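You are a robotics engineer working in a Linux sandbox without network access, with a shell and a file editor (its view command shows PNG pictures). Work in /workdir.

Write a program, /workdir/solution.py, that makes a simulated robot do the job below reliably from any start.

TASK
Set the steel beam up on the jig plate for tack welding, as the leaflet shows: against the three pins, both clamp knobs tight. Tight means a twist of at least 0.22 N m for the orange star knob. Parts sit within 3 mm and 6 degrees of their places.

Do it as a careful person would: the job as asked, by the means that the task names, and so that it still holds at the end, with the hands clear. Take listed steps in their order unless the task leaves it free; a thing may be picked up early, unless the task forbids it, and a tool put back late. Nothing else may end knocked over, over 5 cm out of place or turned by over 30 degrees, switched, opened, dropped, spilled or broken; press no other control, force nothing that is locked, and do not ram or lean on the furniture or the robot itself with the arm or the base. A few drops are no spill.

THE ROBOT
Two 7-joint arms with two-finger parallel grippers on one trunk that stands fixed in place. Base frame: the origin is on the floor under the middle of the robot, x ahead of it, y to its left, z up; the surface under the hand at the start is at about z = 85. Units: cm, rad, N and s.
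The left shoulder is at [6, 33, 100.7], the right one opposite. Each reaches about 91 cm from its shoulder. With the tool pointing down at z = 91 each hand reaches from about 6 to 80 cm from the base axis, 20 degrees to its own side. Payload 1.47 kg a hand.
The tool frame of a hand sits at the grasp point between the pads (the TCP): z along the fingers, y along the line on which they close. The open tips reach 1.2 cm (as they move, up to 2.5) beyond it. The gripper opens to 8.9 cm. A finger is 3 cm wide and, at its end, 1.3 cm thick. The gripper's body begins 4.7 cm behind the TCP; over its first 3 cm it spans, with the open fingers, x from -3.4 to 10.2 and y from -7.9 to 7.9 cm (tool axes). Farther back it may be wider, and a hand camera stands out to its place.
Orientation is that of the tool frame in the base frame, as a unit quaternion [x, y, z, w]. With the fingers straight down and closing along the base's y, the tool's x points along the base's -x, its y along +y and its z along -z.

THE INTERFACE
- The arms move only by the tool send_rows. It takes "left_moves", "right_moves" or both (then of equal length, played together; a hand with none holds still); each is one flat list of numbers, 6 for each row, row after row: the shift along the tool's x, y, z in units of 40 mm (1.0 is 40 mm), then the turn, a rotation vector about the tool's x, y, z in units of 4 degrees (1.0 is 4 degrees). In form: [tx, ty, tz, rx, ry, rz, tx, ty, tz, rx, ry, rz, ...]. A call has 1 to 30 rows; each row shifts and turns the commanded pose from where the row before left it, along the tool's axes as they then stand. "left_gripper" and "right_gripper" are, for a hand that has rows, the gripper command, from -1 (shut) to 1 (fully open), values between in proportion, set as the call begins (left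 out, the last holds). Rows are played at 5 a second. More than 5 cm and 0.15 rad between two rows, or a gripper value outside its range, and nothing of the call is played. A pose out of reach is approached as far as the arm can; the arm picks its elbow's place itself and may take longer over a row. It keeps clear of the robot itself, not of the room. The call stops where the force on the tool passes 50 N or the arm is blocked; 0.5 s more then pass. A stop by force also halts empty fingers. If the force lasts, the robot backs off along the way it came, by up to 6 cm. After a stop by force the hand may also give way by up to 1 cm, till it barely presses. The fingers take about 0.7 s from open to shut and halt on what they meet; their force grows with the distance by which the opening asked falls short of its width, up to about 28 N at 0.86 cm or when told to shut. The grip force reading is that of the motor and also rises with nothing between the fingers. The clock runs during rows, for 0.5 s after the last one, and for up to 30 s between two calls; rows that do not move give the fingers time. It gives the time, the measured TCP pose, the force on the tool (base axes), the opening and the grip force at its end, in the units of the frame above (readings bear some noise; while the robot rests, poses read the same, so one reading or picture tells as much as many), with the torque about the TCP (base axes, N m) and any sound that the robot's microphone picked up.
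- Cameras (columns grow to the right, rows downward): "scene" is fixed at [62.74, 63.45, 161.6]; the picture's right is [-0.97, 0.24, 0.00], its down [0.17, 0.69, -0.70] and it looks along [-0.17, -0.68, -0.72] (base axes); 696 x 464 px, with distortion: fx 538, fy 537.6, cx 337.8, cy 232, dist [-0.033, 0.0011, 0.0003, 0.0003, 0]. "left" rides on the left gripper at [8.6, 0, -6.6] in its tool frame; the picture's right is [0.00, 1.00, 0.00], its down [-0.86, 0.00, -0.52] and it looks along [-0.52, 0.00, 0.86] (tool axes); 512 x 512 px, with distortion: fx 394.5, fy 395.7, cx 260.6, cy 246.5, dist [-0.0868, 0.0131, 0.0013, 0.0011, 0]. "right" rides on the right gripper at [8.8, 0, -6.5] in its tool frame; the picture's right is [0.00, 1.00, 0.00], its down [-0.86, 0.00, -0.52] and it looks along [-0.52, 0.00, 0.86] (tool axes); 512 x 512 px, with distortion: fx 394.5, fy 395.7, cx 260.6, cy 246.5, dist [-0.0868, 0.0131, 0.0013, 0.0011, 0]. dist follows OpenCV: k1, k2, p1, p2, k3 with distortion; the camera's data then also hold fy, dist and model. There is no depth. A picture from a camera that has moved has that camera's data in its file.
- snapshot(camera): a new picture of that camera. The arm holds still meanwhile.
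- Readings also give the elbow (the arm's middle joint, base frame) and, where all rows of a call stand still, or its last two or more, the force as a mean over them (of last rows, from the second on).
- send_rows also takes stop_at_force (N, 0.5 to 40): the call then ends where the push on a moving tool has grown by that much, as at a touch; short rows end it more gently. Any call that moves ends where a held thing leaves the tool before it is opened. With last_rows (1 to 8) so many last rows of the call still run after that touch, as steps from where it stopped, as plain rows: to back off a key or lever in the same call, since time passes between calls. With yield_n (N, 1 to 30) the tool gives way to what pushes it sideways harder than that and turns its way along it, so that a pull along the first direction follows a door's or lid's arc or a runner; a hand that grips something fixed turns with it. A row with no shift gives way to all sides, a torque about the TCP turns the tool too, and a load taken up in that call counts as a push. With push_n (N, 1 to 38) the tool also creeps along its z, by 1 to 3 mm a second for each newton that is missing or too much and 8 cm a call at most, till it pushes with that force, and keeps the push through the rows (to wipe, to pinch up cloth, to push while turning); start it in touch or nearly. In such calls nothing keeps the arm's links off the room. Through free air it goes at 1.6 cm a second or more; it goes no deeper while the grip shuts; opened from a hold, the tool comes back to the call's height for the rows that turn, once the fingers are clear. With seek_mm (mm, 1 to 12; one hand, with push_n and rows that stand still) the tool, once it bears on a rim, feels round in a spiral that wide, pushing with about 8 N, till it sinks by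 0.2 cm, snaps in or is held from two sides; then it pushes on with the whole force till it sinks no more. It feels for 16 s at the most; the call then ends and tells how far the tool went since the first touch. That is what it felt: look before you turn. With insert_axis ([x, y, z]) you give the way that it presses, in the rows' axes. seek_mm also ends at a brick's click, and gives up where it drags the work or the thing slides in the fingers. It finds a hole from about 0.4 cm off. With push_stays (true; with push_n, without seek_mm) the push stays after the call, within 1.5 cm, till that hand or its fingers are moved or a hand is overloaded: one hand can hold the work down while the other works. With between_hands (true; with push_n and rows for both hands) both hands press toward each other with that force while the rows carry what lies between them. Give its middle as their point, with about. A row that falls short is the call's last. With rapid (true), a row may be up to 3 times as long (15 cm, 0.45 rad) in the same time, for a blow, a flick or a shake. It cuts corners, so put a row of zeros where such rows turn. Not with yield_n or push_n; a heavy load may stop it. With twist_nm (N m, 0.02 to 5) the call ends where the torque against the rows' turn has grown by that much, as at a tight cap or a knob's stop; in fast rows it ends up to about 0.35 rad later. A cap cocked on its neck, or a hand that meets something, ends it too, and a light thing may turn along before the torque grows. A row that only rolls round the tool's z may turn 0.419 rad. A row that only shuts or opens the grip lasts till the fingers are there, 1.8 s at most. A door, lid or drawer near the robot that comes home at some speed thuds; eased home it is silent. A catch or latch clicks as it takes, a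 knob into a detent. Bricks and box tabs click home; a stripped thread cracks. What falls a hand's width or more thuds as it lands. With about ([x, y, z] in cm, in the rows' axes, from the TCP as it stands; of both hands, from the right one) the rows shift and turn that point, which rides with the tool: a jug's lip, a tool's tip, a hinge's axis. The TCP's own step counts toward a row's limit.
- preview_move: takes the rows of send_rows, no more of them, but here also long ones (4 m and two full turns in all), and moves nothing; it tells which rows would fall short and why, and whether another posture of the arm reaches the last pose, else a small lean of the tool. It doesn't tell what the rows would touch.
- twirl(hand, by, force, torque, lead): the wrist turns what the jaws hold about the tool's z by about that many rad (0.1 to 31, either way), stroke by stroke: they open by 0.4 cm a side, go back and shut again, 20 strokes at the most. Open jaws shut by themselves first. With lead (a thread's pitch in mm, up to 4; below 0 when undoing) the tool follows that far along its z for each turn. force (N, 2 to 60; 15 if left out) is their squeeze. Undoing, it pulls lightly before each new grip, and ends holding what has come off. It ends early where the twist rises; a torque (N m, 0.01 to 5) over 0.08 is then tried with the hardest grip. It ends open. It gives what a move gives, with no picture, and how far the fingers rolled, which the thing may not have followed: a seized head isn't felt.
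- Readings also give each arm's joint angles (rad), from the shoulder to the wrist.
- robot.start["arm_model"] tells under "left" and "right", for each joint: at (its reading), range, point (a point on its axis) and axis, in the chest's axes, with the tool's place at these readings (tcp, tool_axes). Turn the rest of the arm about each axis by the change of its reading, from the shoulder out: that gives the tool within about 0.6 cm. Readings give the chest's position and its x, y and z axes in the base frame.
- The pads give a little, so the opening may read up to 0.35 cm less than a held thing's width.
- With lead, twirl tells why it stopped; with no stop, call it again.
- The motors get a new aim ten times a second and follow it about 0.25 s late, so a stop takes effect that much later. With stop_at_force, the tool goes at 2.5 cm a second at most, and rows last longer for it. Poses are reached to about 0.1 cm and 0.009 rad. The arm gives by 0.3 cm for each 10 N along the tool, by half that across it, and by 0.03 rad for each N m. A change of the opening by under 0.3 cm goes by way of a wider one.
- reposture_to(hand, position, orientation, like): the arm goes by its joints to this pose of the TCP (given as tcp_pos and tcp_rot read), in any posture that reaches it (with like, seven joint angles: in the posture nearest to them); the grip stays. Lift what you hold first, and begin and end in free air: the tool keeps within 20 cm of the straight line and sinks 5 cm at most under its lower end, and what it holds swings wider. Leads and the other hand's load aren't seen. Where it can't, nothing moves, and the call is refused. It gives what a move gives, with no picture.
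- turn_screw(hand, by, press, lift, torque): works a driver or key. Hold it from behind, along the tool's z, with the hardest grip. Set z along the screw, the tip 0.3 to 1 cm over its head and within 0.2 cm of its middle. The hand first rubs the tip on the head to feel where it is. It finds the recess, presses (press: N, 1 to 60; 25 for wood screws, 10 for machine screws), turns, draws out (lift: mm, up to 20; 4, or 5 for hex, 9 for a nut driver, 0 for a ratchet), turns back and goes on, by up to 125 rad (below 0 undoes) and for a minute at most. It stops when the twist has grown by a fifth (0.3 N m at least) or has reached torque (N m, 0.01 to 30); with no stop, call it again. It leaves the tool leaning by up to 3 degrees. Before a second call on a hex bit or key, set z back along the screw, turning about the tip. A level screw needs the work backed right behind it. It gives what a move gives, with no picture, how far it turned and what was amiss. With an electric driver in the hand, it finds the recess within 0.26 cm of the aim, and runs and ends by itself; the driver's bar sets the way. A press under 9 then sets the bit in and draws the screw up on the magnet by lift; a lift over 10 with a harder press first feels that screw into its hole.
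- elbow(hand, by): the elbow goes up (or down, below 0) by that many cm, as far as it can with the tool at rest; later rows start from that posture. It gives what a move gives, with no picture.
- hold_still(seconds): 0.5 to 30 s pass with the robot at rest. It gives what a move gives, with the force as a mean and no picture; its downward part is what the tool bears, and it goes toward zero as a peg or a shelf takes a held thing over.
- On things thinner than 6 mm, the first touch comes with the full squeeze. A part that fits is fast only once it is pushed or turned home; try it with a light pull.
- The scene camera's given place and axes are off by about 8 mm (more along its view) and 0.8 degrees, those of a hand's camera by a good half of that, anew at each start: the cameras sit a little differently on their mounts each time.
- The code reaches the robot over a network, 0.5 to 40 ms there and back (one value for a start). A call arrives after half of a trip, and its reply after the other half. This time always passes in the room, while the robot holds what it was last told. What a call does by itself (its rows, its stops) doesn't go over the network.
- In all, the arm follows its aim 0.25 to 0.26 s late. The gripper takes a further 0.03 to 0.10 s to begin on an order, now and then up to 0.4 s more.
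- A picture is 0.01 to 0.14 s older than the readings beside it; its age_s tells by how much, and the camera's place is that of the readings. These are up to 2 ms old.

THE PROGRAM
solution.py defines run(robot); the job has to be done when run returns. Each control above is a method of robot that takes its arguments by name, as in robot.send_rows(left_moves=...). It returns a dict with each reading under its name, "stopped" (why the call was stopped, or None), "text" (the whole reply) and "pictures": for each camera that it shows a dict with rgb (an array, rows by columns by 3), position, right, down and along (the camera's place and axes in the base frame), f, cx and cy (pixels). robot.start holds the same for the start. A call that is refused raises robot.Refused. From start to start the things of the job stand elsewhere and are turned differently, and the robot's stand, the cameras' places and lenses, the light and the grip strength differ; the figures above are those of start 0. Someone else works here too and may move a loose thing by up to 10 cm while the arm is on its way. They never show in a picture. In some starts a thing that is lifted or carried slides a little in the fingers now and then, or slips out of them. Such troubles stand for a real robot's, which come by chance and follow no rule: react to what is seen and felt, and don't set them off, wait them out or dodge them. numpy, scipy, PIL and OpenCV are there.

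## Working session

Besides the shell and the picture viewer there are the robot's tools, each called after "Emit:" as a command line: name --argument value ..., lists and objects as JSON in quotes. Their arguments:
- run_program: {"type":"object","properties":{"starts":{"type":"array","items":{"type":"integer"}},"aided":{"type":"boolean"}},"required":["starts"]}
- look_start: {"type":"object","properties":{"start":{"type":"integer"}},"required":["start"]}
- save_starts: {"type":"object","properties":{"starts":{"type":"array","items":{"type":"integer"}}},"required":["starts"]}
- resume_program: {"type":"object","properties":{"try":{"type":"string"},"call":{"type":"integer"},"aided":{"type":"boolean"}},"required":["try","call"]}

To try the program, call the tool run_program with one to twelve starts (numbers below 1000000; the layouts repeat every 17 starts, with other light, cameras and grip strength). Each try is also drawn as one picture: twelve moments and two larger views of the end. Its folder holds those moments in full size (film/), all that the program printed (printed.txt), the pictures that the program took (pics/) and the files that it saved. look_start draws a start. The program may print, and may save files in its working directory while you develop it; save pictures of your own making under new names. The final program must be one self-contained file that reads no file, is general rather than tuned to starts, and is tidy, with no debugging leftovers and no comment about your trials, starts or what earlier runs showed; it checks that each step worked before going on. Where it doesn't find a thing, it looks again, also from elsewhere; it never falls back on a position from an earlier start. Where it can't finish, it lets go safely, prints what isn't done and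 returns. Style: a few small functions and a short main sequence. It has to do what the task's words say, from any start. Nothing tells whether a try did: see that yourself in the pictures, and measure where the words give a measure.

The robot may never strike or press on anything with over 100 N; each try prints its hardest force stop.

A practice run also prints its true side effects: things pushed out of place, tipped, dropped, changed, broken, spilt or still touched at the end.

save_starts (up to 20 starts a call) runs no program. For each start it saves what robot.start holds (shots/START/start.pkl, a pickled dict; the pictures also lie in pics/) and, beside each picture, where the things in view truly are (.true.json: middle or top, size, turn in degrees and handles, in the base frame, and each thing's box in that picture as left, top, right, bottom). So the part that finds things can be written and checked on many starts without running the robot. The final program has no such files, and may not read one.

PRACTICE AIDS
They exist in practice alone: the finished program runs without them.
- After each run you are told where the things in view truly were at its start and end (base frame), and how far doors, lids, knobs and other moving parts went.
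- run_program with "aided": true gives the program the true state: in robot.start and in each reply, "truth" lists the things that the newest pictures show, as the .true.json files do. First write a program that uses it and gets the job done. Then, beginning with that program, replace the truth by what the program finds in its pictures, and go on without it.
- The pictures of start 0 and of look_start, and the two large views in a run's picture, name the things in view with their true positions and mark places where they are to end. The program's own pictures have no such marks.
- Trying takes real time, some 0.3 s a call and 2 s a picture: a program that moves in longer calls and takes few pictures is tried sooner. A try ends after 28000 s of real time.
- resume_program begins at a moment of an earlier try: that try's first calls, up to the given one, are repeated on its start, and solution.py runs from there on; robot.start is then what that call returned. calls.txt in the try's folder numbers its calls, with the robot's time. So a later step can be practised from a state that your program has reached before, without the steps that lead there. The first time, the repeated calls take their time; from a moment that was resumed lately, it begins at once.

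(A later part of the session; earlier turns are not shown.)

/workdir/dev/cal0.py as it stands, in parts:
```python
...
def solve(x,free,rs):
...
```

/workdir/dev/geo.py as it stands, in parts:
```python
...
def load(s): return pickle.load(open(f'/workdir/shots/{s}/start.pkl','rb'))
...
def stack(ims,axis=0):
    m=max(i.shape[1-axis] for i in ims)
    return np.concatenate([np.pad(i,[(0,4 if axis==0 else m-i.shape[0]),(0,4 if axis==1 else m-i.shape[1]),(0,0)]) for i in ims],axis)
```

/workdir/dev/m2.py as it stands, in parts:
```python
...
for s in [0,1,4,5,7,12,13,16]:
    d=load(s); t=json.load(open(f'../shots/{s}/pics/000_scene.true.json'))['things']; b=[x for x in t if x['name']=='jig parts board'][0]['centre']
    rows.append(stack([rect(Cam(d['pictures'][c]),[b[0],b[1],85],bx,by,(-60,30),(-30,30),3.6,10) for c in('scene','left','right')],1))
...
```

View /workdir/pics/a.png

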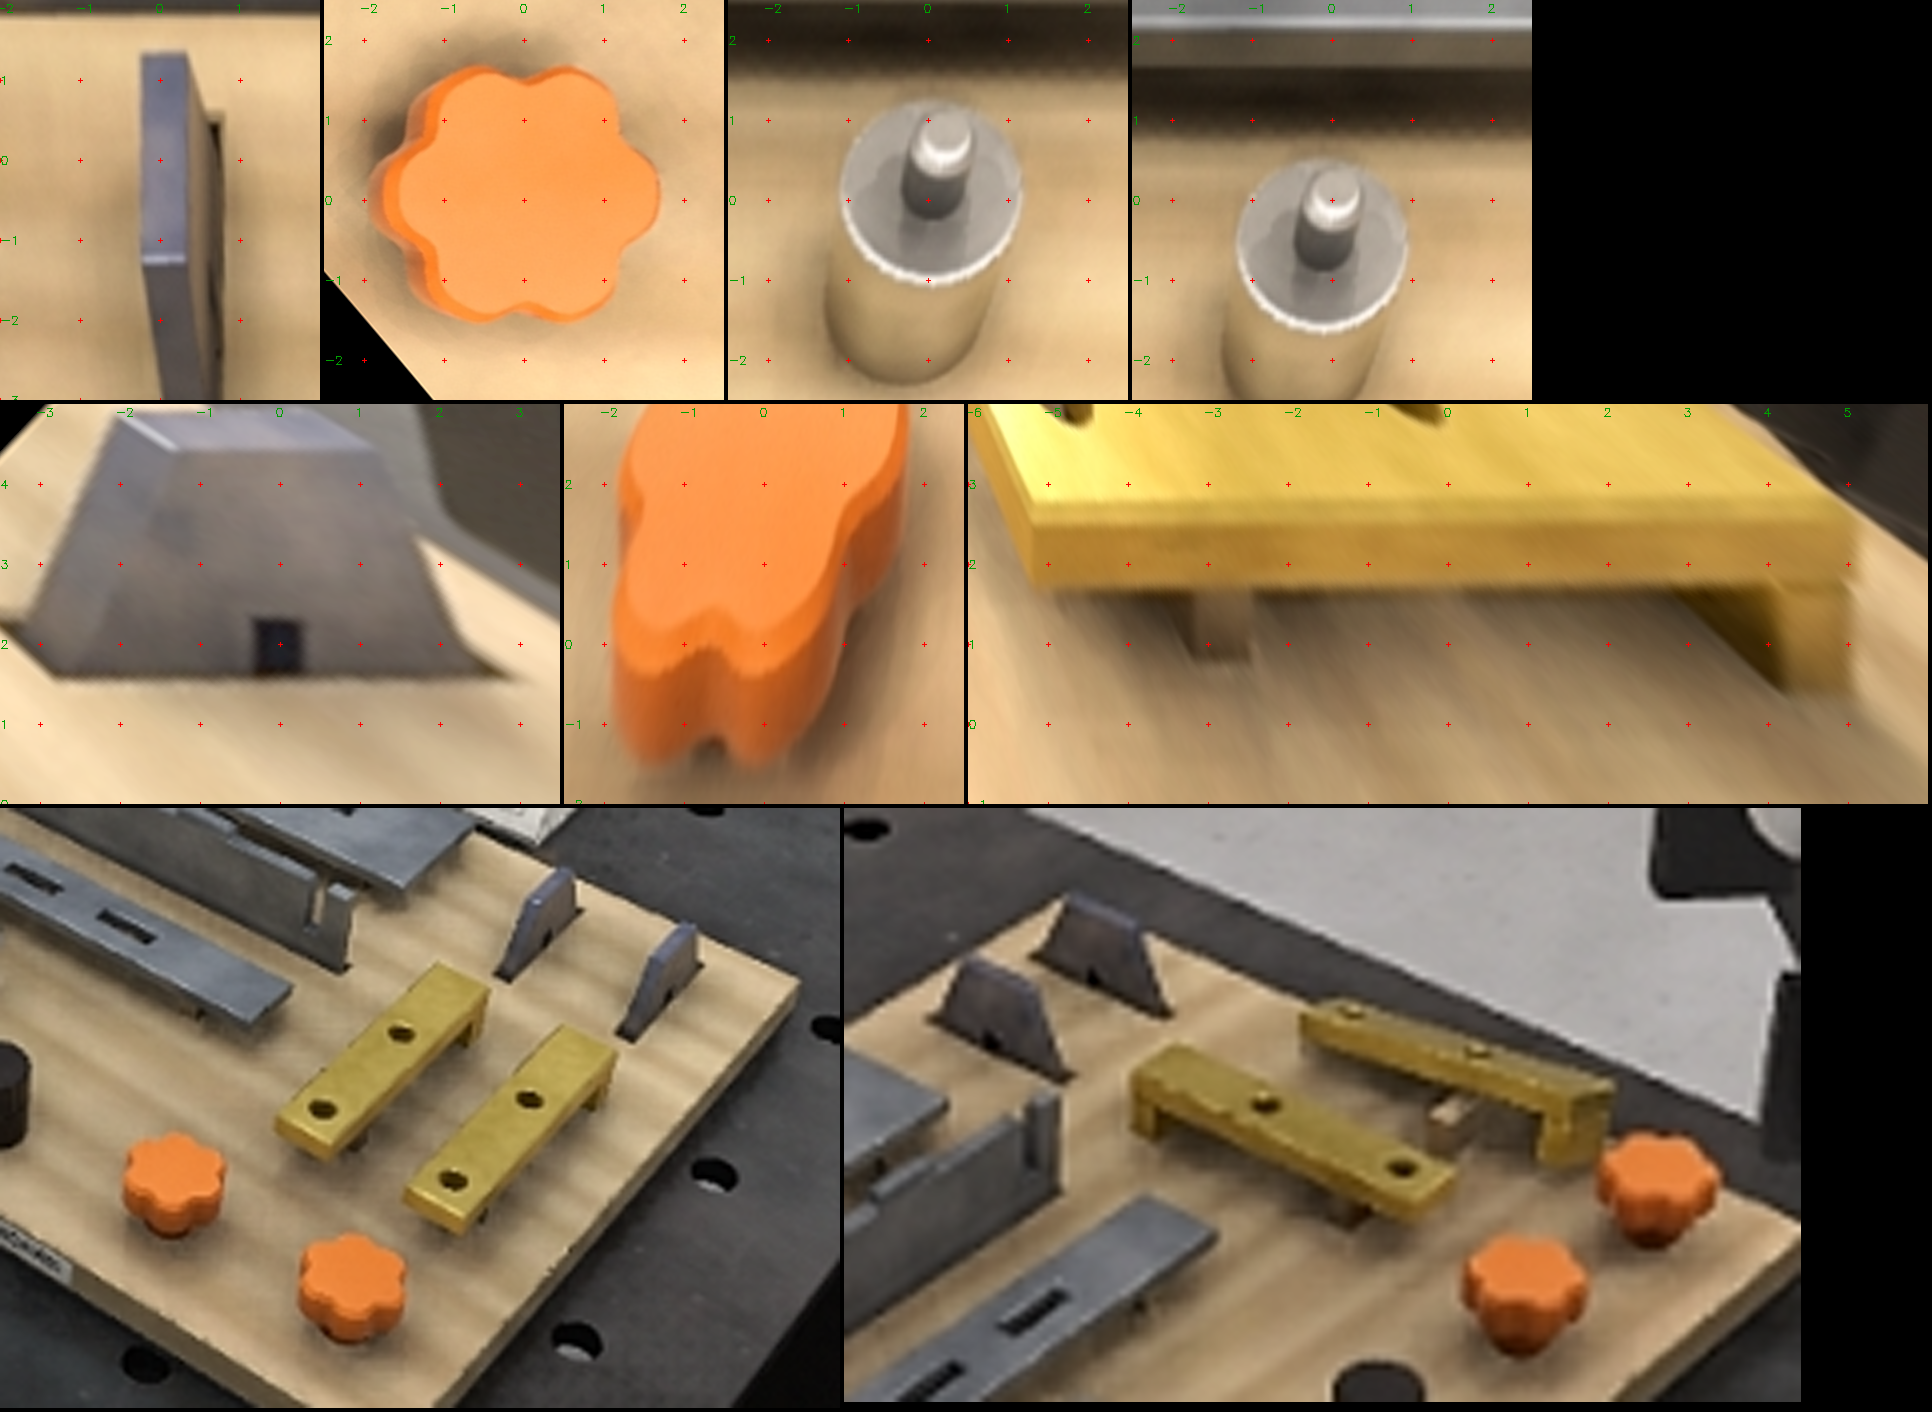

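```bash
mkdir -p /workdir/dev/src; cd /workdir/dev
cat > src/a_geometry.py <<'E'
"""Sets a steel beam up on a jig plate and clamps it, in the order of the leaflet.

Every part is known by its shape. The hand camera is calibrated on the plate's rings, parts are
found by fitting their edges to pictures, and each part is carried, felt into its place and checked.
Lengths are in cm; a pose is a 4 x 4 matrix in the base frame.
"""
import itertools
from dataclasses import dataclass

import cv2
import numpy as np
from numpy.linalg import inv, norm
from scipy import fft
from scipy.spatial import ConvexHull
from scipy.spatial.transform import Rotation


class Trouble(Exception):
    """A step did not work out."""


# ---------------------------------------------------------------- geometry

UP = np.array([0.0, 0.0, 1.0])


def shift(x=0.0, y=0.0, z=0.0):
    pose = np.eye(4)
    pose[:3, 3] = x, y, z
    return pose


def twist(step):
    """The pose given by a shift and a rotation vector."""
    pose = shift(*step[:3])
    pose[:3, :3] = cv2.Rodrigues(np.array(step[3:], float))[0]
    return pose


def turn(x=0.0, y=0.0, z=0.0):
    """A rotation vector in degrees, as a pose."""
    return twist([0, 0, 0, *np.radians([x, y, z])])


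def about(point, motion):
    return shift(*point) @ motion @ shift(*-np.asarray(point))


def carry(pose, points):
    return np.asarray(points, float) @ pose[:3, :3].T + pose[:3, 3]


def unit(v):
    return v / (norm(v, axis=-1, keepdims=True) + 1e-12)


def rotvec(pose):
    return Rotation.from_matrix(pose[:3, :3]).as_rotvec()


def heading(pose):
    return np.degrees(np.arctan2(pose[1, 0], pose[0, 0]))


def angle(a, b):
    return np.degrees(np.arccos(np.clip(unit(a) @ unit(b), -1, 1)))


def grid(*axes):
    return np.array(list(itertools.product(*axes)), float)


def circle(radius, z, x=0.0, y=0.0, sides=24):
    a = np.linspace(0, 2 * np.pi, sides, endpoint=False)
    return np.c_[x + radius * np.cos(a), y + radius * np.sin(a), np.full(sides, z)]


def rectangle(xs, ys, z):
    return grid(xs, ys, [z])[[0, 1, 3, 2]]


def barrel(radius, z0, z1, x=0.0, y=0.0):
    return np.vstack([circle(radius, z, x, y, 10) for z in (z0, z1)])


def faces(corners):
    """The planes that bound the convex hull of some points, always twelve of them."""
    planes = np.unique(ConvexHull(corners).equations.round(5), axis=0)
    return np.resize(planes, (12, 4))


def depth_outside(points, solids):
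    """How far each point is outside the nearest solid (below 0: inside)."""
    heights = np.c_[points, np.ones(len(points))] @ solids.reshape(-1, 4).T
    return heights.reshape(len(points), -1, 12).max(2).min(1)


def hidden(points, eye, solids):
    """Which points a solid hides from the eye."""
    planes = solids.reshape(-1, 4)
    here = (points @ planes[:, :3].T + planes[:, 3] + 0.03).reshape(len(points), -1, 12)
    there = (planes[:, :3] @ eye + planes[:, 3] + 0.03).reshape(-1, 12)
    crossing = here / (here - there + 1e-9)
    enter = np.where(here >= there, crossing, 0).max(2).clip(0)
    leave = np.where(here < there, crossing, 1).min(2).clip(max=1)
    return (leave > enter).any(1)


E
cat > src/b_shapes.py <<'E'
# ---------------------------------------------------------------- the things, by their shapes

def edge_points(loops, spacing=0.3):
    """Points along closed outlines, and the direction of the outline at each."""
    points, tangents = [], []
    for loop in loops:
        sides = [loop] if len(loop) == 2 else zip(loop, np.roll(loop, -1, axis=0))
        for a, b in sides:
            count = max(1, round(norm(b - a) / spacing))
            points += [a + (b - a) * (i + 0.5) / count for i in range(count)]
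            tangents += [unit(b - a)] * count
    return np.array(points), np.array(tangents)


def prism(outline, through):
    """The edges of an outline drawn out along a vector."""
    outline = np.array(outline, float)
    return [outline, outline + through] + [np.array([p, p + through]) for p in outline]


class Shape:
    """Convex solids, visible edges and round sides (radius, bottom, top) of a kind of thing."""

    def __init__(self, name, solids, edges, rounds=(), folds=1, spacing=0.3):
        self.name, self.rounds, self.folds = name, rounds, folds
        self.corners = np.vstack(solids)
        self.solids = np.array([faces(s) for s in solids])
        self.points, self.tangents = edge_points(edges, spacing)
        self.foot, self.top = self.corners[:, 2].min(), self.corners[:, 2].max()
        self.centre = (self.corners.min(0) + self.corners.max(0)) / 2

    def outline(self, eye):
        """Edge points and their directions, with the round sides as they look from the eye."""
        points, tangents = [self.points], [self.tangents]
        for radius, z0, z1 in self.rounds:
            spread = np.arccos(min(1.0, radius / (norm(eye[:2]) + 1e-9)))
            for a in np.arctan2(eye[1], eye[0]) + np.array([-spread, spread]):
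                side = grid([radius * np.cos(a)], [radius * np.sin(a)], np.arange(z0 + 0.15, z1, 0.25))
                points.append(side)
                tangents.append(np.tile(UP, (len(side), 1)))
        return np.vstack(points), np.vstack(tangents)


PIN_HOLES = [(-5, 7.5), (5, 7.5), (-10, 2.5)]
POST_HOLES = [(-5, -7.5), (5, -7.5)]
STUDS = [(-5, -2.5), (5, -2.5)]
STUD_TOP = 3.6
HALF_BEAM = 8.68
NOTCH = 7.35


def plate_shape():
    rings = [circle(r, 0, *at) for at in PIN_HOLES + POST_HOLES for r in (0.91, 1.65)]
    studs = [barrel(r, 0, top, *at) for at in STUDS for r, top in ((0.42, STUD_TOP), (0.75, 0.5))]
    rim = rectangle((-12.5, 12.5), (-10, 10), 0)
    return Shape("jig plate", [grid((-12.5, 12.5), (-10, 10), (-2, 0))] + studs, rings + [rim], spacing=1.0)


def board_shape():
    return Shape("parts board", [grid((-16, 16), (-14.5, 14.5), (-2, 0))],
                 [rectangle((-16, 16), (-14.5, 14.5), 0)], folds=2, spacing=0.6)


def turned_shape(name, rounds):
    rims = [circle(r, z) for r, z0, z1 in rounds for z in (z0, z1)]
    return Shape(name, [barrel(*r) for r in rounds], rims, rounds, folds=0)


def flange_shape(name, half_width, slot_at):
    xs, ys = (-HALF_BEAM, HALF_BEAM), (-half_width, half_width)
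    slots = [rectangle((x - 1.28, x + 1.28), (-0.39, 0.39), z) for x in (-slot_at, slot_at) for z in (0, 0.6)]
    return Shape(name, [grid(xs, ys, (0, 0.6))], prism(rectangle(xs, ys, 0), 0.6 * UP) + slots, folds=2)


def web_shape():
    half = [(2.3, 0), (2.3, -0.5), (4.7, -0.5), (4.7, 0), (HALF_BEAM, 0), (HALF_BEAM, 4.5), (7.75, 4.5),
            (7.7, 2.3), (7.0, 2.3), (6.95, 4.5), (3.4, 4.5), (3.4, 4.95), (1.0, 4.95), (1.0, 4.5)]
    outline = [(x, -0.3, z) for x, z in half + [(-x, z) for x, z in half[::-1]]]
    blocks = [((-HALF_BEAM, HALF_BEAM), (0, 2.3)), ((-6.95, 6.95), (2.3, 4.5))]
    for s in (-1, 1):
        blocks += [((7.7 * s, HALF_BEAM * s), (2.3, 4.5)), ((s, 3.4 * s), (4.5, 4.95)), ((2.3 * s, 4.7 * s), (-0.5, 0))]
    return Shape("web", [grid(xs, (-0.3, 0.3), zs) for xs, zs in blocks], prism(outline, [0, 0.6, 0]), folds=2)


def gusset_shape():
    half = [(0.35, 2.3), (0.35, 0), (2.7, 0), (2.7, 0.3), (1.3, 4.4)]
    outline = np.array([(-0.3, y, z) for y, z in half + [(-y, z) for y, z in half[::-1]]])
    return Shape("gusset", [np.vstack([outline, outline + [0.6, 0, 0]])], prism(outline, [0.6, 0, 0]),
                 folds=2, spacing=0.2)


def strap_shape():
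    outline = [(-1.08, y, z) for y, z in [(-6.2, 0), (3.35, 0), (3.35, -1.4), (4.25, -1.4), (4.25, 1), (-6.2, 1)]]
    holes = [circle(0.48, z, 0, y, 16) for y in (0, -5) for z in (0, 1)]
    solids = [grid((-1.08, 1.08), (-6.2, 4.25), (0, 1)), grid((-1.08, 1.08), (3.35, 4.25), (-1.4, 0))]
    return Shape("clamp strap", solids, prism(outline, [2.16, 0, 0]) + holes)


def knob_shape():
    a = np.radians(np.arange(0, 360, 7.5))
    off = (a + np.pi / 6) % (np.pi / 3) - np.pi / 6
    radius = 1.08 * np.cos(off) + np.sqrt(0.64 ** 2 - (1.08 * np.sin(off)) ** 2)
    star = np.c_[radius * np.cos(a), radius * np.sin(a), 0 * a]
    rims = [star * 0.91 + 2.6 * UP, star + 2.45 * UP, star + 1.3 * UP, circle(1.0, 0)]
    solids = [barrel(1.0, 0, 1.3), np.vstack([circle(1.7, z, sides=6) for z in (1.3, 2.6)])]
    return Shape("star knob", solids, rims, [(1.0, 0, 1.3)], folds=6)


PLATE, BOARD = plate_shape(), board_shape()
PIN = turned_shape("locating pin", [(0.78, -1.4, 0), (1.23, 0, 3.0)])
POST = turned_shape("heel post", [(0.78, -1.4, 0), (1.15, 0, 2.0), (0.38, 2.0, 2.7)])
WIDE, NARROW = flange_shape("wide flange", 2.8, 3.5), flange_shape("narrow flange", 1.39, 2.2)
WEB, GUSSET, STRAP, KNOB = web_shape(), gusset_shape(), strap_shape(), knob_shape()


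@dataclass(eq=False)
class Thing:
    shape: Shape
    pose: np.ndarray
    fitted: bool = False

    @property
    def solids(self):
        return self.shape.solids @ inv(self.pose)

    @property
    def corners(self):
        return carry(self.pose, self.shape.corners)

    @property
    def centre(self):
        return carry(self.pose, self.shape.centre)


def tip_depth(opening):
    """How far the fingertips reach beyond the TCP."""
    return np.sqrt(5.9 ** 2 - (opening / 2 - 0.8) ** 2) - 3.48


def finger_blocks(opening):
    """Pads and linkages in the tool frame, each as its eight corners."""
    inner, tip = opening / 2, tip_depth(opening)
    blocks = []
    for side in (-1, 1):
        pad = grid((-1.55, 1.55), (inner, inner + 1.35), (tip - 4.3, tip))
        link = np.vstack([rectangle((-1.7, 1.7), (inner + 0.1, inner + 1.7), tip - 3.6),
                          rectangle((-1.7, 1.7), (min(inner + 0.6, 2.0), max(inner + 3.6, 5.6)), tip - 7.2)])
        blocks += [pad * [1, side, 1], link * [1, side, 1]]
    return blocks


E
cat > src/c_vision.py <<'E'
# ---------------------------------------------------------------- seeing

class View:
    """One picture: where it was taken from, its colour gradients, and the fingers that show in it."""

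    def __init__(self, picture, mount=None, tool=None, opening=0.0):
        axes = np.array([picture["right"], picture["down"], picture["along"]], float).T
        self.stated = shift(*picture["position"])
        self.stated[:3, :3] = Rotation.from_matrix(axes).as_matrix()
        self.mount = np.eye(4) if mount is None else mount
        self.focus = np.array([picture["f"], picture.get("fy", picture["f"])])
        self.middle = np.array([picture["cx"], picture["cy"]])
        self.dist = picture.get("dist", np.zeros(5))
        self.colour = cv2.GaussianBlur(np.asarray(picture["rgb"], np.float32), (0, 0), 0.8)
        self.size = np.array(self.colour.shape[1::-1])
        self.slopes = [cv2.Sobel(self.colour, cv2.CV_32F, 1 - i, i, scale=1 / 8) for i in (0, 1)]
        gx, gy = self.slopes
        power = (gx * gx + gy * gy).sum(2)
        self.faint = float(np.clip(2.5 * np.sqrt(np.percentile(power, 40)), 3.0, 7.0))
        doubled = np.dstack([(gx * gx - gy * gy).sum(2), 2 * (gx * gy).sum(2)])
        self.edges = doubled / (power + (2 * self.faint) ** 2)[..., None]
        self.tool = tool
        self.fingers = np.zeros((0, 12, 4))
        if tool is not None:
            self.fingers = np.array([faces(b) for b in finger_blocks(opening)]) @ inv(tool) - [0, 0, 0, 0.12]

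    @property
    def camera(self):
        return self.stated @ self.mount

    def project(self, points, camera=None):
        local = carry(inv(self.camera if camera is None else camera), points)
        x, y = np.moveaxis((local[..., :2] / local[..., 2:].clip(0.1)).clip(-1.3, 1.3), -1, 0)
        k1, k2, p1, p2, k3 = self.dist
        r2 = x * x + y * y
        bend = 1 + r2 * (k1 + r2 * (k2 + r2 * k3))
        u = x * bend + 2 * p1 * x * y + p2 * (r2 + 2 * x * x)
        v = y * bend + p1 * (r2 + 2 * y * y) + 2 * p2 * x * y
        return np.stack([u, v], -1) * self.focus + self.middle

    def shows(self, points, solids=()):
        pixels = self.project(points)
        seen = ((pixels > 4) & (pixels < self.size - 5)).all(-1)
        blockers = np.concatenate([self.fingers, *solids])
        if seen.any() and len(blockers):
            seen[seen] = ~hidden(points[seen], self.camera[:3, 3], blockers)
        return seen

    def trace(self, thing, others):
        """The thing's visible edge points (in its own frame), their pixels and their normals in the picture."""
        points, tangents = thing.shape.outline(carry(inv(thing.pose), self.camera[:3, 3]))
        solids = [thing.solids] + [t.solids for t in others if t is not thing]
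        seen = self.shows(carry(thing.pose, points), solids)
        points, tangents = points[seen], tangents[seen]
        pixels = self.project(carry(thing.pose, points))
        along = unit(self.project(carry(thing.pose, points + 0.02 * tangents)) - pixels)
        return points, pixels, along[:, ::-1] * [1, -1]

    def nearest_edges(self, pixels, normals, reach):
        """How far along each normal the likeliest edge lies, and how clear it is (0 to 1)."""
        steps = np.arange(-reach - 0.5, reach + 0.6, 0.25)
        spots = pixels[:, None] + normals[:, None] * steps[:, None]
        gx, gy = (sample(g, spots, cv2.INTER_CUBIC) for g in self.slopes)
        nx, ny = normals.T[:, :, None, None]
        across, along = norm(gx * nx + gy * ny, axis=2), norm(gx * ny - gy * nx, axis=2)
        peak = (across >= np.roll(across, 1, 1)) & (across >= np.roll(across, -1, 1)) & (across > 1.7 * along)
        peak[:, [0, -1]] = False
        clear = peak * across ** 2 / (across ** 2 + self.faint ** 2)
        best = (clear * across ** 0.3 * np.exp(-0.5 * (steps / reach) ** 2)).argmax(1)
        return steps[best], clear[np.arange(len(best)), best]

    def best_offset(self, pixels, normals, reach):
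        """The shift in the picture that lays an outline best on the edges there."""
        offsets = grid(*[np.arange(-reach, reach + 1, 1.5)] * 2)
        nx, ny = normals.T
        found = sample(self.edges, pixels + offsets[:, None])
        score = (found * np.c_[nx * nx - ny * ny, 2 * nx * ny]).sum(2).mean(1)
        return offsets[np.argmax(score - 0.02 * norm(offsets, axis=1) / reach)]


def sample(image, pixels, method=cv2.INTER_LINEAR):
    return cv2.remap(image, np.asarray(pixels, np.float32), None, method)


RESTING = np.array([1, 1, 0, 0, 0, 0.2])
LOOSE = np.array([1, 1, 0.5, 0.2, 0.2, 0.2])
MOUNT = np.array([0.5, 0.5, 0.5, 0.01, 0.01, 0.01])
FIXED = np.zeros(6)


def align(things, views, others, spread, frame=None, mount_spread=FIXED, capture=0, reaches=(4, 3, 2, 2)):
    """Moves things, as one body, and perhaps the camera's mount till their edges lie on those in the views.

    spread says how far the body may be off, along and about the axes of frame (level, if none is given).
    """
    frame = shift(*things[0].centre) if frame is None else frame
    poses, mount = [t.pose for t in things], views[0].mount.copy()
    scale = np.r_[spread, mount_spread]
    free = np.flatnonzero(scale)

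    def settle(x):
        step = np.zeros(12)
        step[free] = x * scale[free]
        for thing, pose in zip(things, poses):
            thing.pose = frame @ twist(step[:6]) @ inv(frame) @ pose
        if mount_spread.any():
            views[0].mount[:] = mount @ twist(step[6:])

    def misfit(x):
        settle(x)
        return np.concatenate([((v.project(carry(t.pose, points)) - found) * normals).sum(1)
                               for v, t, points, found, normals, _ in matches])

    x = np.zeros(len(free))
    for number, reach in enumerate(reaches):
        matches = match_edges(things, views, others, reach, capture if number == 0 else 0)
        if not matches:
            break
        clear = np.concatenate([m[-1] for m in matches])
        first = misfit(x)
        slopes = np.array([misfit(x + 1e-3 * e) - first for e in np.eye(len(x))]).T / 1e-3
        change, weight = np.zeros(len(x)), 0.3 * clear
        for width in (2.0, 1.0, 0.5, 0.3, 0.3):
            normal = slopes.T * weight
            change = -np.linalg.solve(normal @ slopes + np.eye(len(x)), normal @ first + x)
            weight = 0.3 * clear / (1 + ((first + slopes @ change) / (width * reach)) ** 2)
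        x = x + change
        settle(x)


def match_edges(things, views, others, reach, capture):
    """For each thing in each view: edge points, where they were found, their normals and how clear they are."""
    matches = []
    for view in views:
        traces = [(t, *view.trace(t, others)) for t in things]
        traces = [t for t in traces if len(t[1]) >= 8]
        offset = np.zeros(2)
        if capture and traces:
            offset = view.best_offset(*(np.vstack([t[i] for t in traces]) for i in (2, 3)), capture)
        for thing, points, pixels, normals in traces:
            distance, clear = view.nearest_edges(pixels + offset, normals, reach)
            matches.append((view, thing, points, pixels + offset + normals * distance[:, None], normals, clear))
    return matches


def agreement(thing, views, others):
    """The share of the thing's visible edges that the views show where they should be."""
    clear = [m[-1] for m in match_edges([thing], views, others, 1.0, 0)]
    return float(np.concatenate(clear).sum() / (sum(map(len, clear)) + 6)) if clear else 0.0


class EdgeMap:
    """The level edges that several views show over a square of the bench, at any height."""

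    CELL = 0.125

    def __init__(self, views, centre, half):
        self.views, self.layers = views, {}
        self.cells = fft.next_fast_len(int(2 * half / self.CELL))
        steps = (np.arange(self.cells) - self.cells // 2) * self.CELL
        self.places = np.stack(np.meshgrid(centre[0] + steps, centre[1] + steps), -1)
        self.seen = [self.visible(v, centre[2]) for v in views]

    def visible(self, view, z):
        coarse = self.places[4::8, 4::8]
        seen = view.shows(np.c_[coarse.reshape(-1, 2), np.full(coarse[..., 0].size, z)])
        return cv2.resize(seen.reshape(coarse.shape[:2]).astype(np.float32), (self.cells,) * 2)

    def layer(self, z):
        """The edges at a height, as complex numbers that turn twice as fast as the edge's normal."""
        z = round(z, 1)
        if z not in self.layers:
            total = 0
            for view, seen in zip(self.views, self.seen):
                pixels = view.project(np.dstack([self.places, np.full((self.cells,) * 2, z)]))
                found = sample(view.edges, pixels).view(np.complex64)[..., 0]
                normal = np.exp(0.5j * np.angle(found))
                dy, dx = np.gradient(pixels[..., 0] + 1j * pixels[..., 1])
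                level = (normal.conj() * dx).real + 1j * (normal.conj() * dy).real
                total = total + seen * abs(found) * np.exp(2j * np.angle(level))
            self.layers[z] = (total / (sum(self.seen) + 0.3)).astype(np.complex64)
        return self.layers[z]

    def search(self, shape, rest, allowed=None, count=1):
        """The likeliest poses of a shape that lies as rest does, but anywhere and turned any way."""
        points, normals = seen_from_above(shape, rest)
        heights = points[:, 2].round(1)
        spectra = {z: fft.fft2(self.layer(z)) for z in np.unique(heights)}
        upright = rest[2, 2] > 0.99
        span = 360 / (shape.folds or 360) if upright else 360
        yaws = np.arange(0, span, np.clip(12 / norm(points[:, :2], axis=1).max(), 1.5, 10))
        best, best_yaw = np.full((self.cells,) * 2, -1.0), np.zeros((self.cells,) * 2)
        for yaw in yaws:
            cells = np.rint(carry(turn(z=yaw), points)[:, :2] / self.CELL).astype(int) % self.cells
            total = 0
            for z, spectrum in spectra.items():
                stencil = np.zeros((self.cells,) * 2, np.complex64)
                here = heights == z
                np.add.at(stencil, (cells[here, 1], cells[here, 0]), np.exp(2j * (normals[here] + np.radians(yaw))))
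                total = total + spectrum * fft.fft2(stencil).conj()
            score = fft.ifft2(total).real / len(points)
            best_yaw[score > best] = yaw
            best = np.maximum(best, score)
        if allowed is not None:
            best[~allowed(self.places)] = -1
        found = []
        for _ in range(count):
            at = np.unravel_index(best.argmax(), best.shape)
            found.append((float(best[at]), shift(*self.places[at]) @ turn(z=best_yaw[at]) @ rest))
            best[norm(self.places - self.places[at], axis=2) < 1.5] = -1
        return found


def seen_from_above(shape, rest):
    """The highest level edges of a resting shape, and the direction of their normals."""
    points, tangents = carry(rest, shape.points), shape.tangents @ rest[:3, :3].T
    level = abs(tangents[:, 2]) < 0.2
    keep = level & (points[:, 2] > points[level, 2].max() - 0.75)
    keep &= ~hidden(points, carry(rest, shape.centre) + 1000 * UP, shape.solids @ inv(rest) - [0, 0, 0, 0.05])| (
        points[:, 2] > points[level, 2].max() - 0.05)
    return points[keep], np.arctan2(tangents[keep, 0], -tangents[keep, 1])


E
cat > t1.py <<'E'
import pickle,json,time,sys
exec(''.join(open(f'src/{f}').read() for f in ['a_geometry.py','b_shapes.py','c_vision.py']))
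np.set_printoptions(precision=2,suppress=True,linewidth=200)
def tool(d,h):
    T=shift(*d[h+'_tcp_pos']); T[:3,:3]=Rotation.from_quat(d[h+'_tcp_rot']).as_matrix(); return T
for s in range(17):
    d=pickle.load(open(f'../shots/{s}/start.pkl','rb')); t=json.load(open(f'../shots/{s}/pics/000_scene.true.json'))['things']
    out=[]; t0=time.time()
    for c in ('scene','left','right'):
        v=View(d['pictures'][c],None,None if c=='scene' else tool(d,c),8.9)
        m=EdgeMap([v],(62,5,87),45)
        for sh,n in ((PLATE,'jig plate'),(BOARD,'jig parts board')):
            if (c,sh) in (('left',BOARD),('right',PLATE)): continue
            tr=[x for x in t if x['name']==n][0]
            r=m.search(sh,shift(z=87),count=1); sc,T=r[0]
            out.append('%s %s %.2f d=%.1f a=%.0f'%(c[0],n[4:9],sc,norm(T[:2,3]-tr['centre'][:2]),(heading(T)-tr['yaw']+90)%(360/sh.folds)-90))
    print(s,' | '.join(out),'%.1fs'%(time.time()-t0),v.faint)
E
python3 t1.py
```

```text
0 s plate 0.67 d=3.1 a=0 | s parts 0.48 d=2.1 a=-90 | l plate 0.70 d=0.5 a=0 | r parts 0.36 d=1.4 a=0 22.0s 4.556557655334473
1 s plate 0.74 d=2.1 a=-1 | s parts 0.67 d=2.5 a=-2 | l plate 0.59 d=1.1 a=0 | r parts 0.52 d=0.3 a=0 23.1s 3.958042860031128
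2 s plate 0.74 d=1.7 a=0 | s parts 0.62 d=1.9 a=0 | l plate 0.58 d=0.8 a=0 | r parts 0.45 d=0.2 a=0 21.5s 3.7721238136291504
3 s plate 0.73 d=0.7 a=-1 | s parts 0.67 d=1.1 a=0 | l plate 0.62 d=0.9 a=-1 | r parts 0.37 d=0.2 a=0 23.3s 3.8905301094055176
4 s plate 0.74 d=1.1 a=0 | s parts 0.58 d=0.9 a=0 | l plate 0.52 d=0.7 a=0 | r parts 0.55 d=0.4 a=0 22.2s 3.9471161365509033
5 s plate 0.72 d=1.0 a=0 | s parts 0.48 d=1.6 a=2 | l plate 0.68 d=0.2 a=-1 | r parts 0.37 d=0.3 a=0 23.7s 3.3267810344696045
6 s plate 0.72 d=0.5 a=-0 | s parts 0.67 d=0.7 a=0 | l plate 0.70 d=0.4 a=-0 | r parts 0.68 d=0.5 a=0 24.8s 4.2094244956970215
7 s plate 0.70 d=1.7 a=0 | s parts 0.50 d=2.2 a=0 | l plate 0.59 d=0.5 a=0 | r parts 0.53 d=0.6 a=0 22.2s 3.8836593627929688
8 s plate 0.65 d=1.4 a=0 | s parts 0.64 d=2.5 a=0 | l plate 0.70 d=0.8 a=0 | r parts 0.58 d=0.2 a=0 21.2s 3.733597755432129
9 s plate 0.51 d=2.4 a=-0 | s parts 0.56 d=3.6 a=0 | l plate 0.65 d=0.6 a=1 | r parts 0.65 d=0.2 a=0 20.2s 4.10585355758667
10 s plate 0.68 d=1.3 a=-2 | s parts 0.66 d=2.0 a=-2 | l plate 0.66 d=1.2 a=0 | r parts 0.45 d=0.5 a=0 23.5s 4.367981910705566
11 s plate 0.74 d=0.9 a=1 | s parts 0.57 d=1.5 a=2 | l plate 0.70 d=0.2 a=-1 | r parts 0.36 d=0.4 a=0 23.2s 5.329741477966309
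12 s plate 0.64 d=1.0 a=0 | s parts 0.50 d=2.6 a=-90 | l plate 0.52 d=0.4 a=0 | r parts 0.53 d=0.4 a=0 20.3s 5.01596212387085
13 s plate 0.73 d=0.9 a=0 | s parts 0.65 d=0.7 a=0 | l plate 0.67 d=0.9 a=0 | r parts 0.33 d=0.6 a=0 21.2s 4.541632652282715
14 s plate 0.69 d=2.2 a=0 | s parts 0.51 d=29.0 a=-90 | l plate 0.64 d=1.0 a=0 | r parts 0.62 d=0.9 a=0 23.5s 3.763234853744507
15 s plate 0.73 d=1.1 a=0 | s parts 0.57 d=2.2 a=0 | l plate 0.60 d=0.7 a=0 | r parts 0.39 d=0.6 a=0 23.6s 4.169663429260254
16 s plate 0.56 d=1.0 a=0 | s parts 0.55 d=1.0 a=0 | l plate 0.64 d=0.6 a=0 | r parts 0.38 d=0.4 a=-2 25.5s 5.592165470123291
```

```bash
cd /workdir; ls -la . dev dev/src runs; cat dev/src/a_geometry.py
```

```text
.:
total 36
drwxr-xr-x  7 agent agent 4096 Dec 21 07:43 .
drwxr-xr-x 22 root  root  4096 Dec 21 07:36 ..
drwxr-xr-x  3 agent agent 4096 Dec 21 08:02 dev
drwxr-xr-x  2 agent agent 4096 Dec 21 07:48 pics
drwxr-xr-x  7 agent agent 4096 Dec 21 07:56 runs
drwxr-xr-x 19 agent agent 4096 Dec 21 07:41 shots
-rw-r--r--  1 agent agent 4380 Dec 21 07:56 solution.py
drwxr-xr-x  3 agent agent 4096 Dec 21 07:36 start0

dev:
total 68
drwxr-xr-x 3 agent agent 4096 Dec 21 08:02 .
drwxr-xr-x 7 agent agent 4096 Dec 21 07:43 ..
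-rw-r--r-- 1 agent agent 2421 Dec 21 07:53 cal0.py
-rw-r--r-- 1 agent agent  256 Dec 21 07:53 cal15.npy
-rw-r--r-- 1 agent agent  256 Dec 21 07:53 cal15b.npy
-rw-r--r-- 1 agent agent 2569 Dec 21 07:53 geo.py
-rw-r--r-- 1 agent agent 1024 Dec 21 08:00 m1.py
-rw-r--r-- 1 agent agent  470 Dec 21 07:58 m2.py
-rw-r--r-- 1 agent agent 1030 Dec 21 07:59 m3.py
drwxr-xr-x 2 agent agent 4096 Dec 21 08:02 src
-rw-r--r-- 1 agent agent 1070 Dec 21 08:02 t1.py
-rw-r--r-- 1 agent agent  860 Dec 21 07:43 x1.py
-rw-r--r-- 1 agent agent 1162 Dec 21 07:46 x2.py
-rw-r--r-- 1 agent agent 1283 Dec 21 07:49 x3.py
-rw-r--r-- 1 agent agent 1818 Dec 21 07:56 x4.py
-rw-r--r-- 1 agent agent 2562 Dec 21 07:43 xlib.py

dev/src:
total 32
drwxr-xr-x 2 agent agent  4096 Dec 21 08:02 .
drwxr-xr-x 3 agent agent  4096 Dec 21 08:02 ..
-rw-r--r-- 1 agent agent  3078 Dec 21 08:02 a_geometry.py
-rw-r--r-- 1 agent agent  6541 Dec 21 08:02 b_shapes.py
-rw-r--r-- 1 agent agent 11267 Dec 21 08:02 c_vision.py

runs:
total 28
drwxr-xr-x 7 agent agent 4096 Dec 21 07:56 .
drwxr-xr-x 7 agent agent 4096 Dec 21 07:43 ..
drwxr-xr-x 3 agent agent 4096 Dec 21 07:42 002_start7
drwxr-xr-x 4 agent agent 4096 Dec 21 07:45 003_start0
drwxr-xr-x 4 agent agent 4096 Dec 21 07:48 004_start15
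drwxr-xr-x 4 agent agent 4096 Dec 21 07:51 005_start2
drwxr-xr-x 4 agent agent 4096 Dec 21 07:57 006_start2
"""Sets a steel beam up on a jig plate and clamps it, in the order of the leaflet.

Every part is known by its shape. The hand camera is calibrated on the plate's rings, parts are
found by fitting their edges to pictures, and each part is carried, felt into its place and checked.
Lengths are in cm; a pose is a 4 x 4 matrix in the base frame.
"""
import itertools
from dataclasses import dataclass

import cv2
import numpy as np
from numpy.linalg import inv, norm
from scipy import fft
from scipy.spatial import ConvexHull
from scipy.spatial.transform import Rotation


class Trouble(Exception):
    """A step did not work out."""


# ---------------------------------------------------------------- geometry

UP = np.array([0.0, 0.0, 1.0])


def shift(x=0.0, y=0.0, z=0.0):
    pose = np.eye(4)
    pose[:3, 3] = x, y, z
    return pose


def twist(step):
    """The pose given by a shift and a rotation vector."""
    pose = shift(*step[:3])
    pose[:3, :3] = cv2.Rodrigues(np.array(step[3:], float))[0]
    return pose


def turn(x=0.0, y=0.0, z=0.0):
    """A rotation vector in degrees, as a pose."""
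    return twist([0, 0, 0, *np.radians([x, y, z])])


def about(point, motion):
    return shift(*point) @ motion @ shift(*-np.asarray(point))


def carry(pose, points):
    return np.asarray(points, float) @ pose[:3, :3].T + pose[:3, 3]


def unit(v):
    return v / (norm(v, axis=-1, keepdims=True) + 1e-12)


def rotvec(pose):
    return Rotation.from_matrix(pose[:3, :3]).as_rotvec()


def heading(pose):
    return np.degrees(np.arctan2(pose[1, 0], pose[0, 0]))


def angle(a, b):
    return np.degrees(np.arccos(np.clip(unit(a) @ unit(b), -1, 1)))


def grid(*axes):
    return np.array(list(itertools.product(*axes)), float)


def circle(radius, z, x=0.0, y=0.0, sides=24):
    a = np.linspace(0, 2 * np.pi, sides, endpoint=False)
    return np.c_[x + radius * np.cos(a), y + radius * np.sin(a), np.full(sides, z)]


def rectangle(xs, ys, z):
    return grid(xs, ys, [z])[[0, 1, 3, 2]]


def barrel(radius, z0, z1, x=0.0, y=0.0):
    return np.vstack([circle(radius, z, x, y, 10) for z in (z0, z1)])


def faces(corners):
    """The planes that bound the convex hull of some points, always twelve of them."""
    planes = np.unique(ConvexHull(corners).equations.round(5), axis=0)
    return np.resize(planes, (12, 4))


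def depth_outside(points, solids):
    """How far each point is outside the nearest solid (below 0: inside)."""
    heights = np.c_[points, np.ones(len(points))] @ solids.reshape(-1, 4).T
    return heights.reshape(len(points), -1, 12).max(2).min(1)


def hidden(points, eye, solids):
    """Which points a solid hides from the eye."""
    planes = solids.reshape(-1, 4)
    here = (points @ planes[:, :3].T + planes[:, 3] + 0.03).reshape(len(points), -1, 12)
    there = (planes[:, :3] @ eye + planes[:, 3] + 0.03).reshape(-1, 12)
    crossing = here / (here - there + 1e-9)
    enter = np.where(here >= there, crossing, 0).max(2).clip(0)
    leave = np.where(here < there, crossing, 1).min(2).clip(max=1)
    return (leave > enter).any(1)
```

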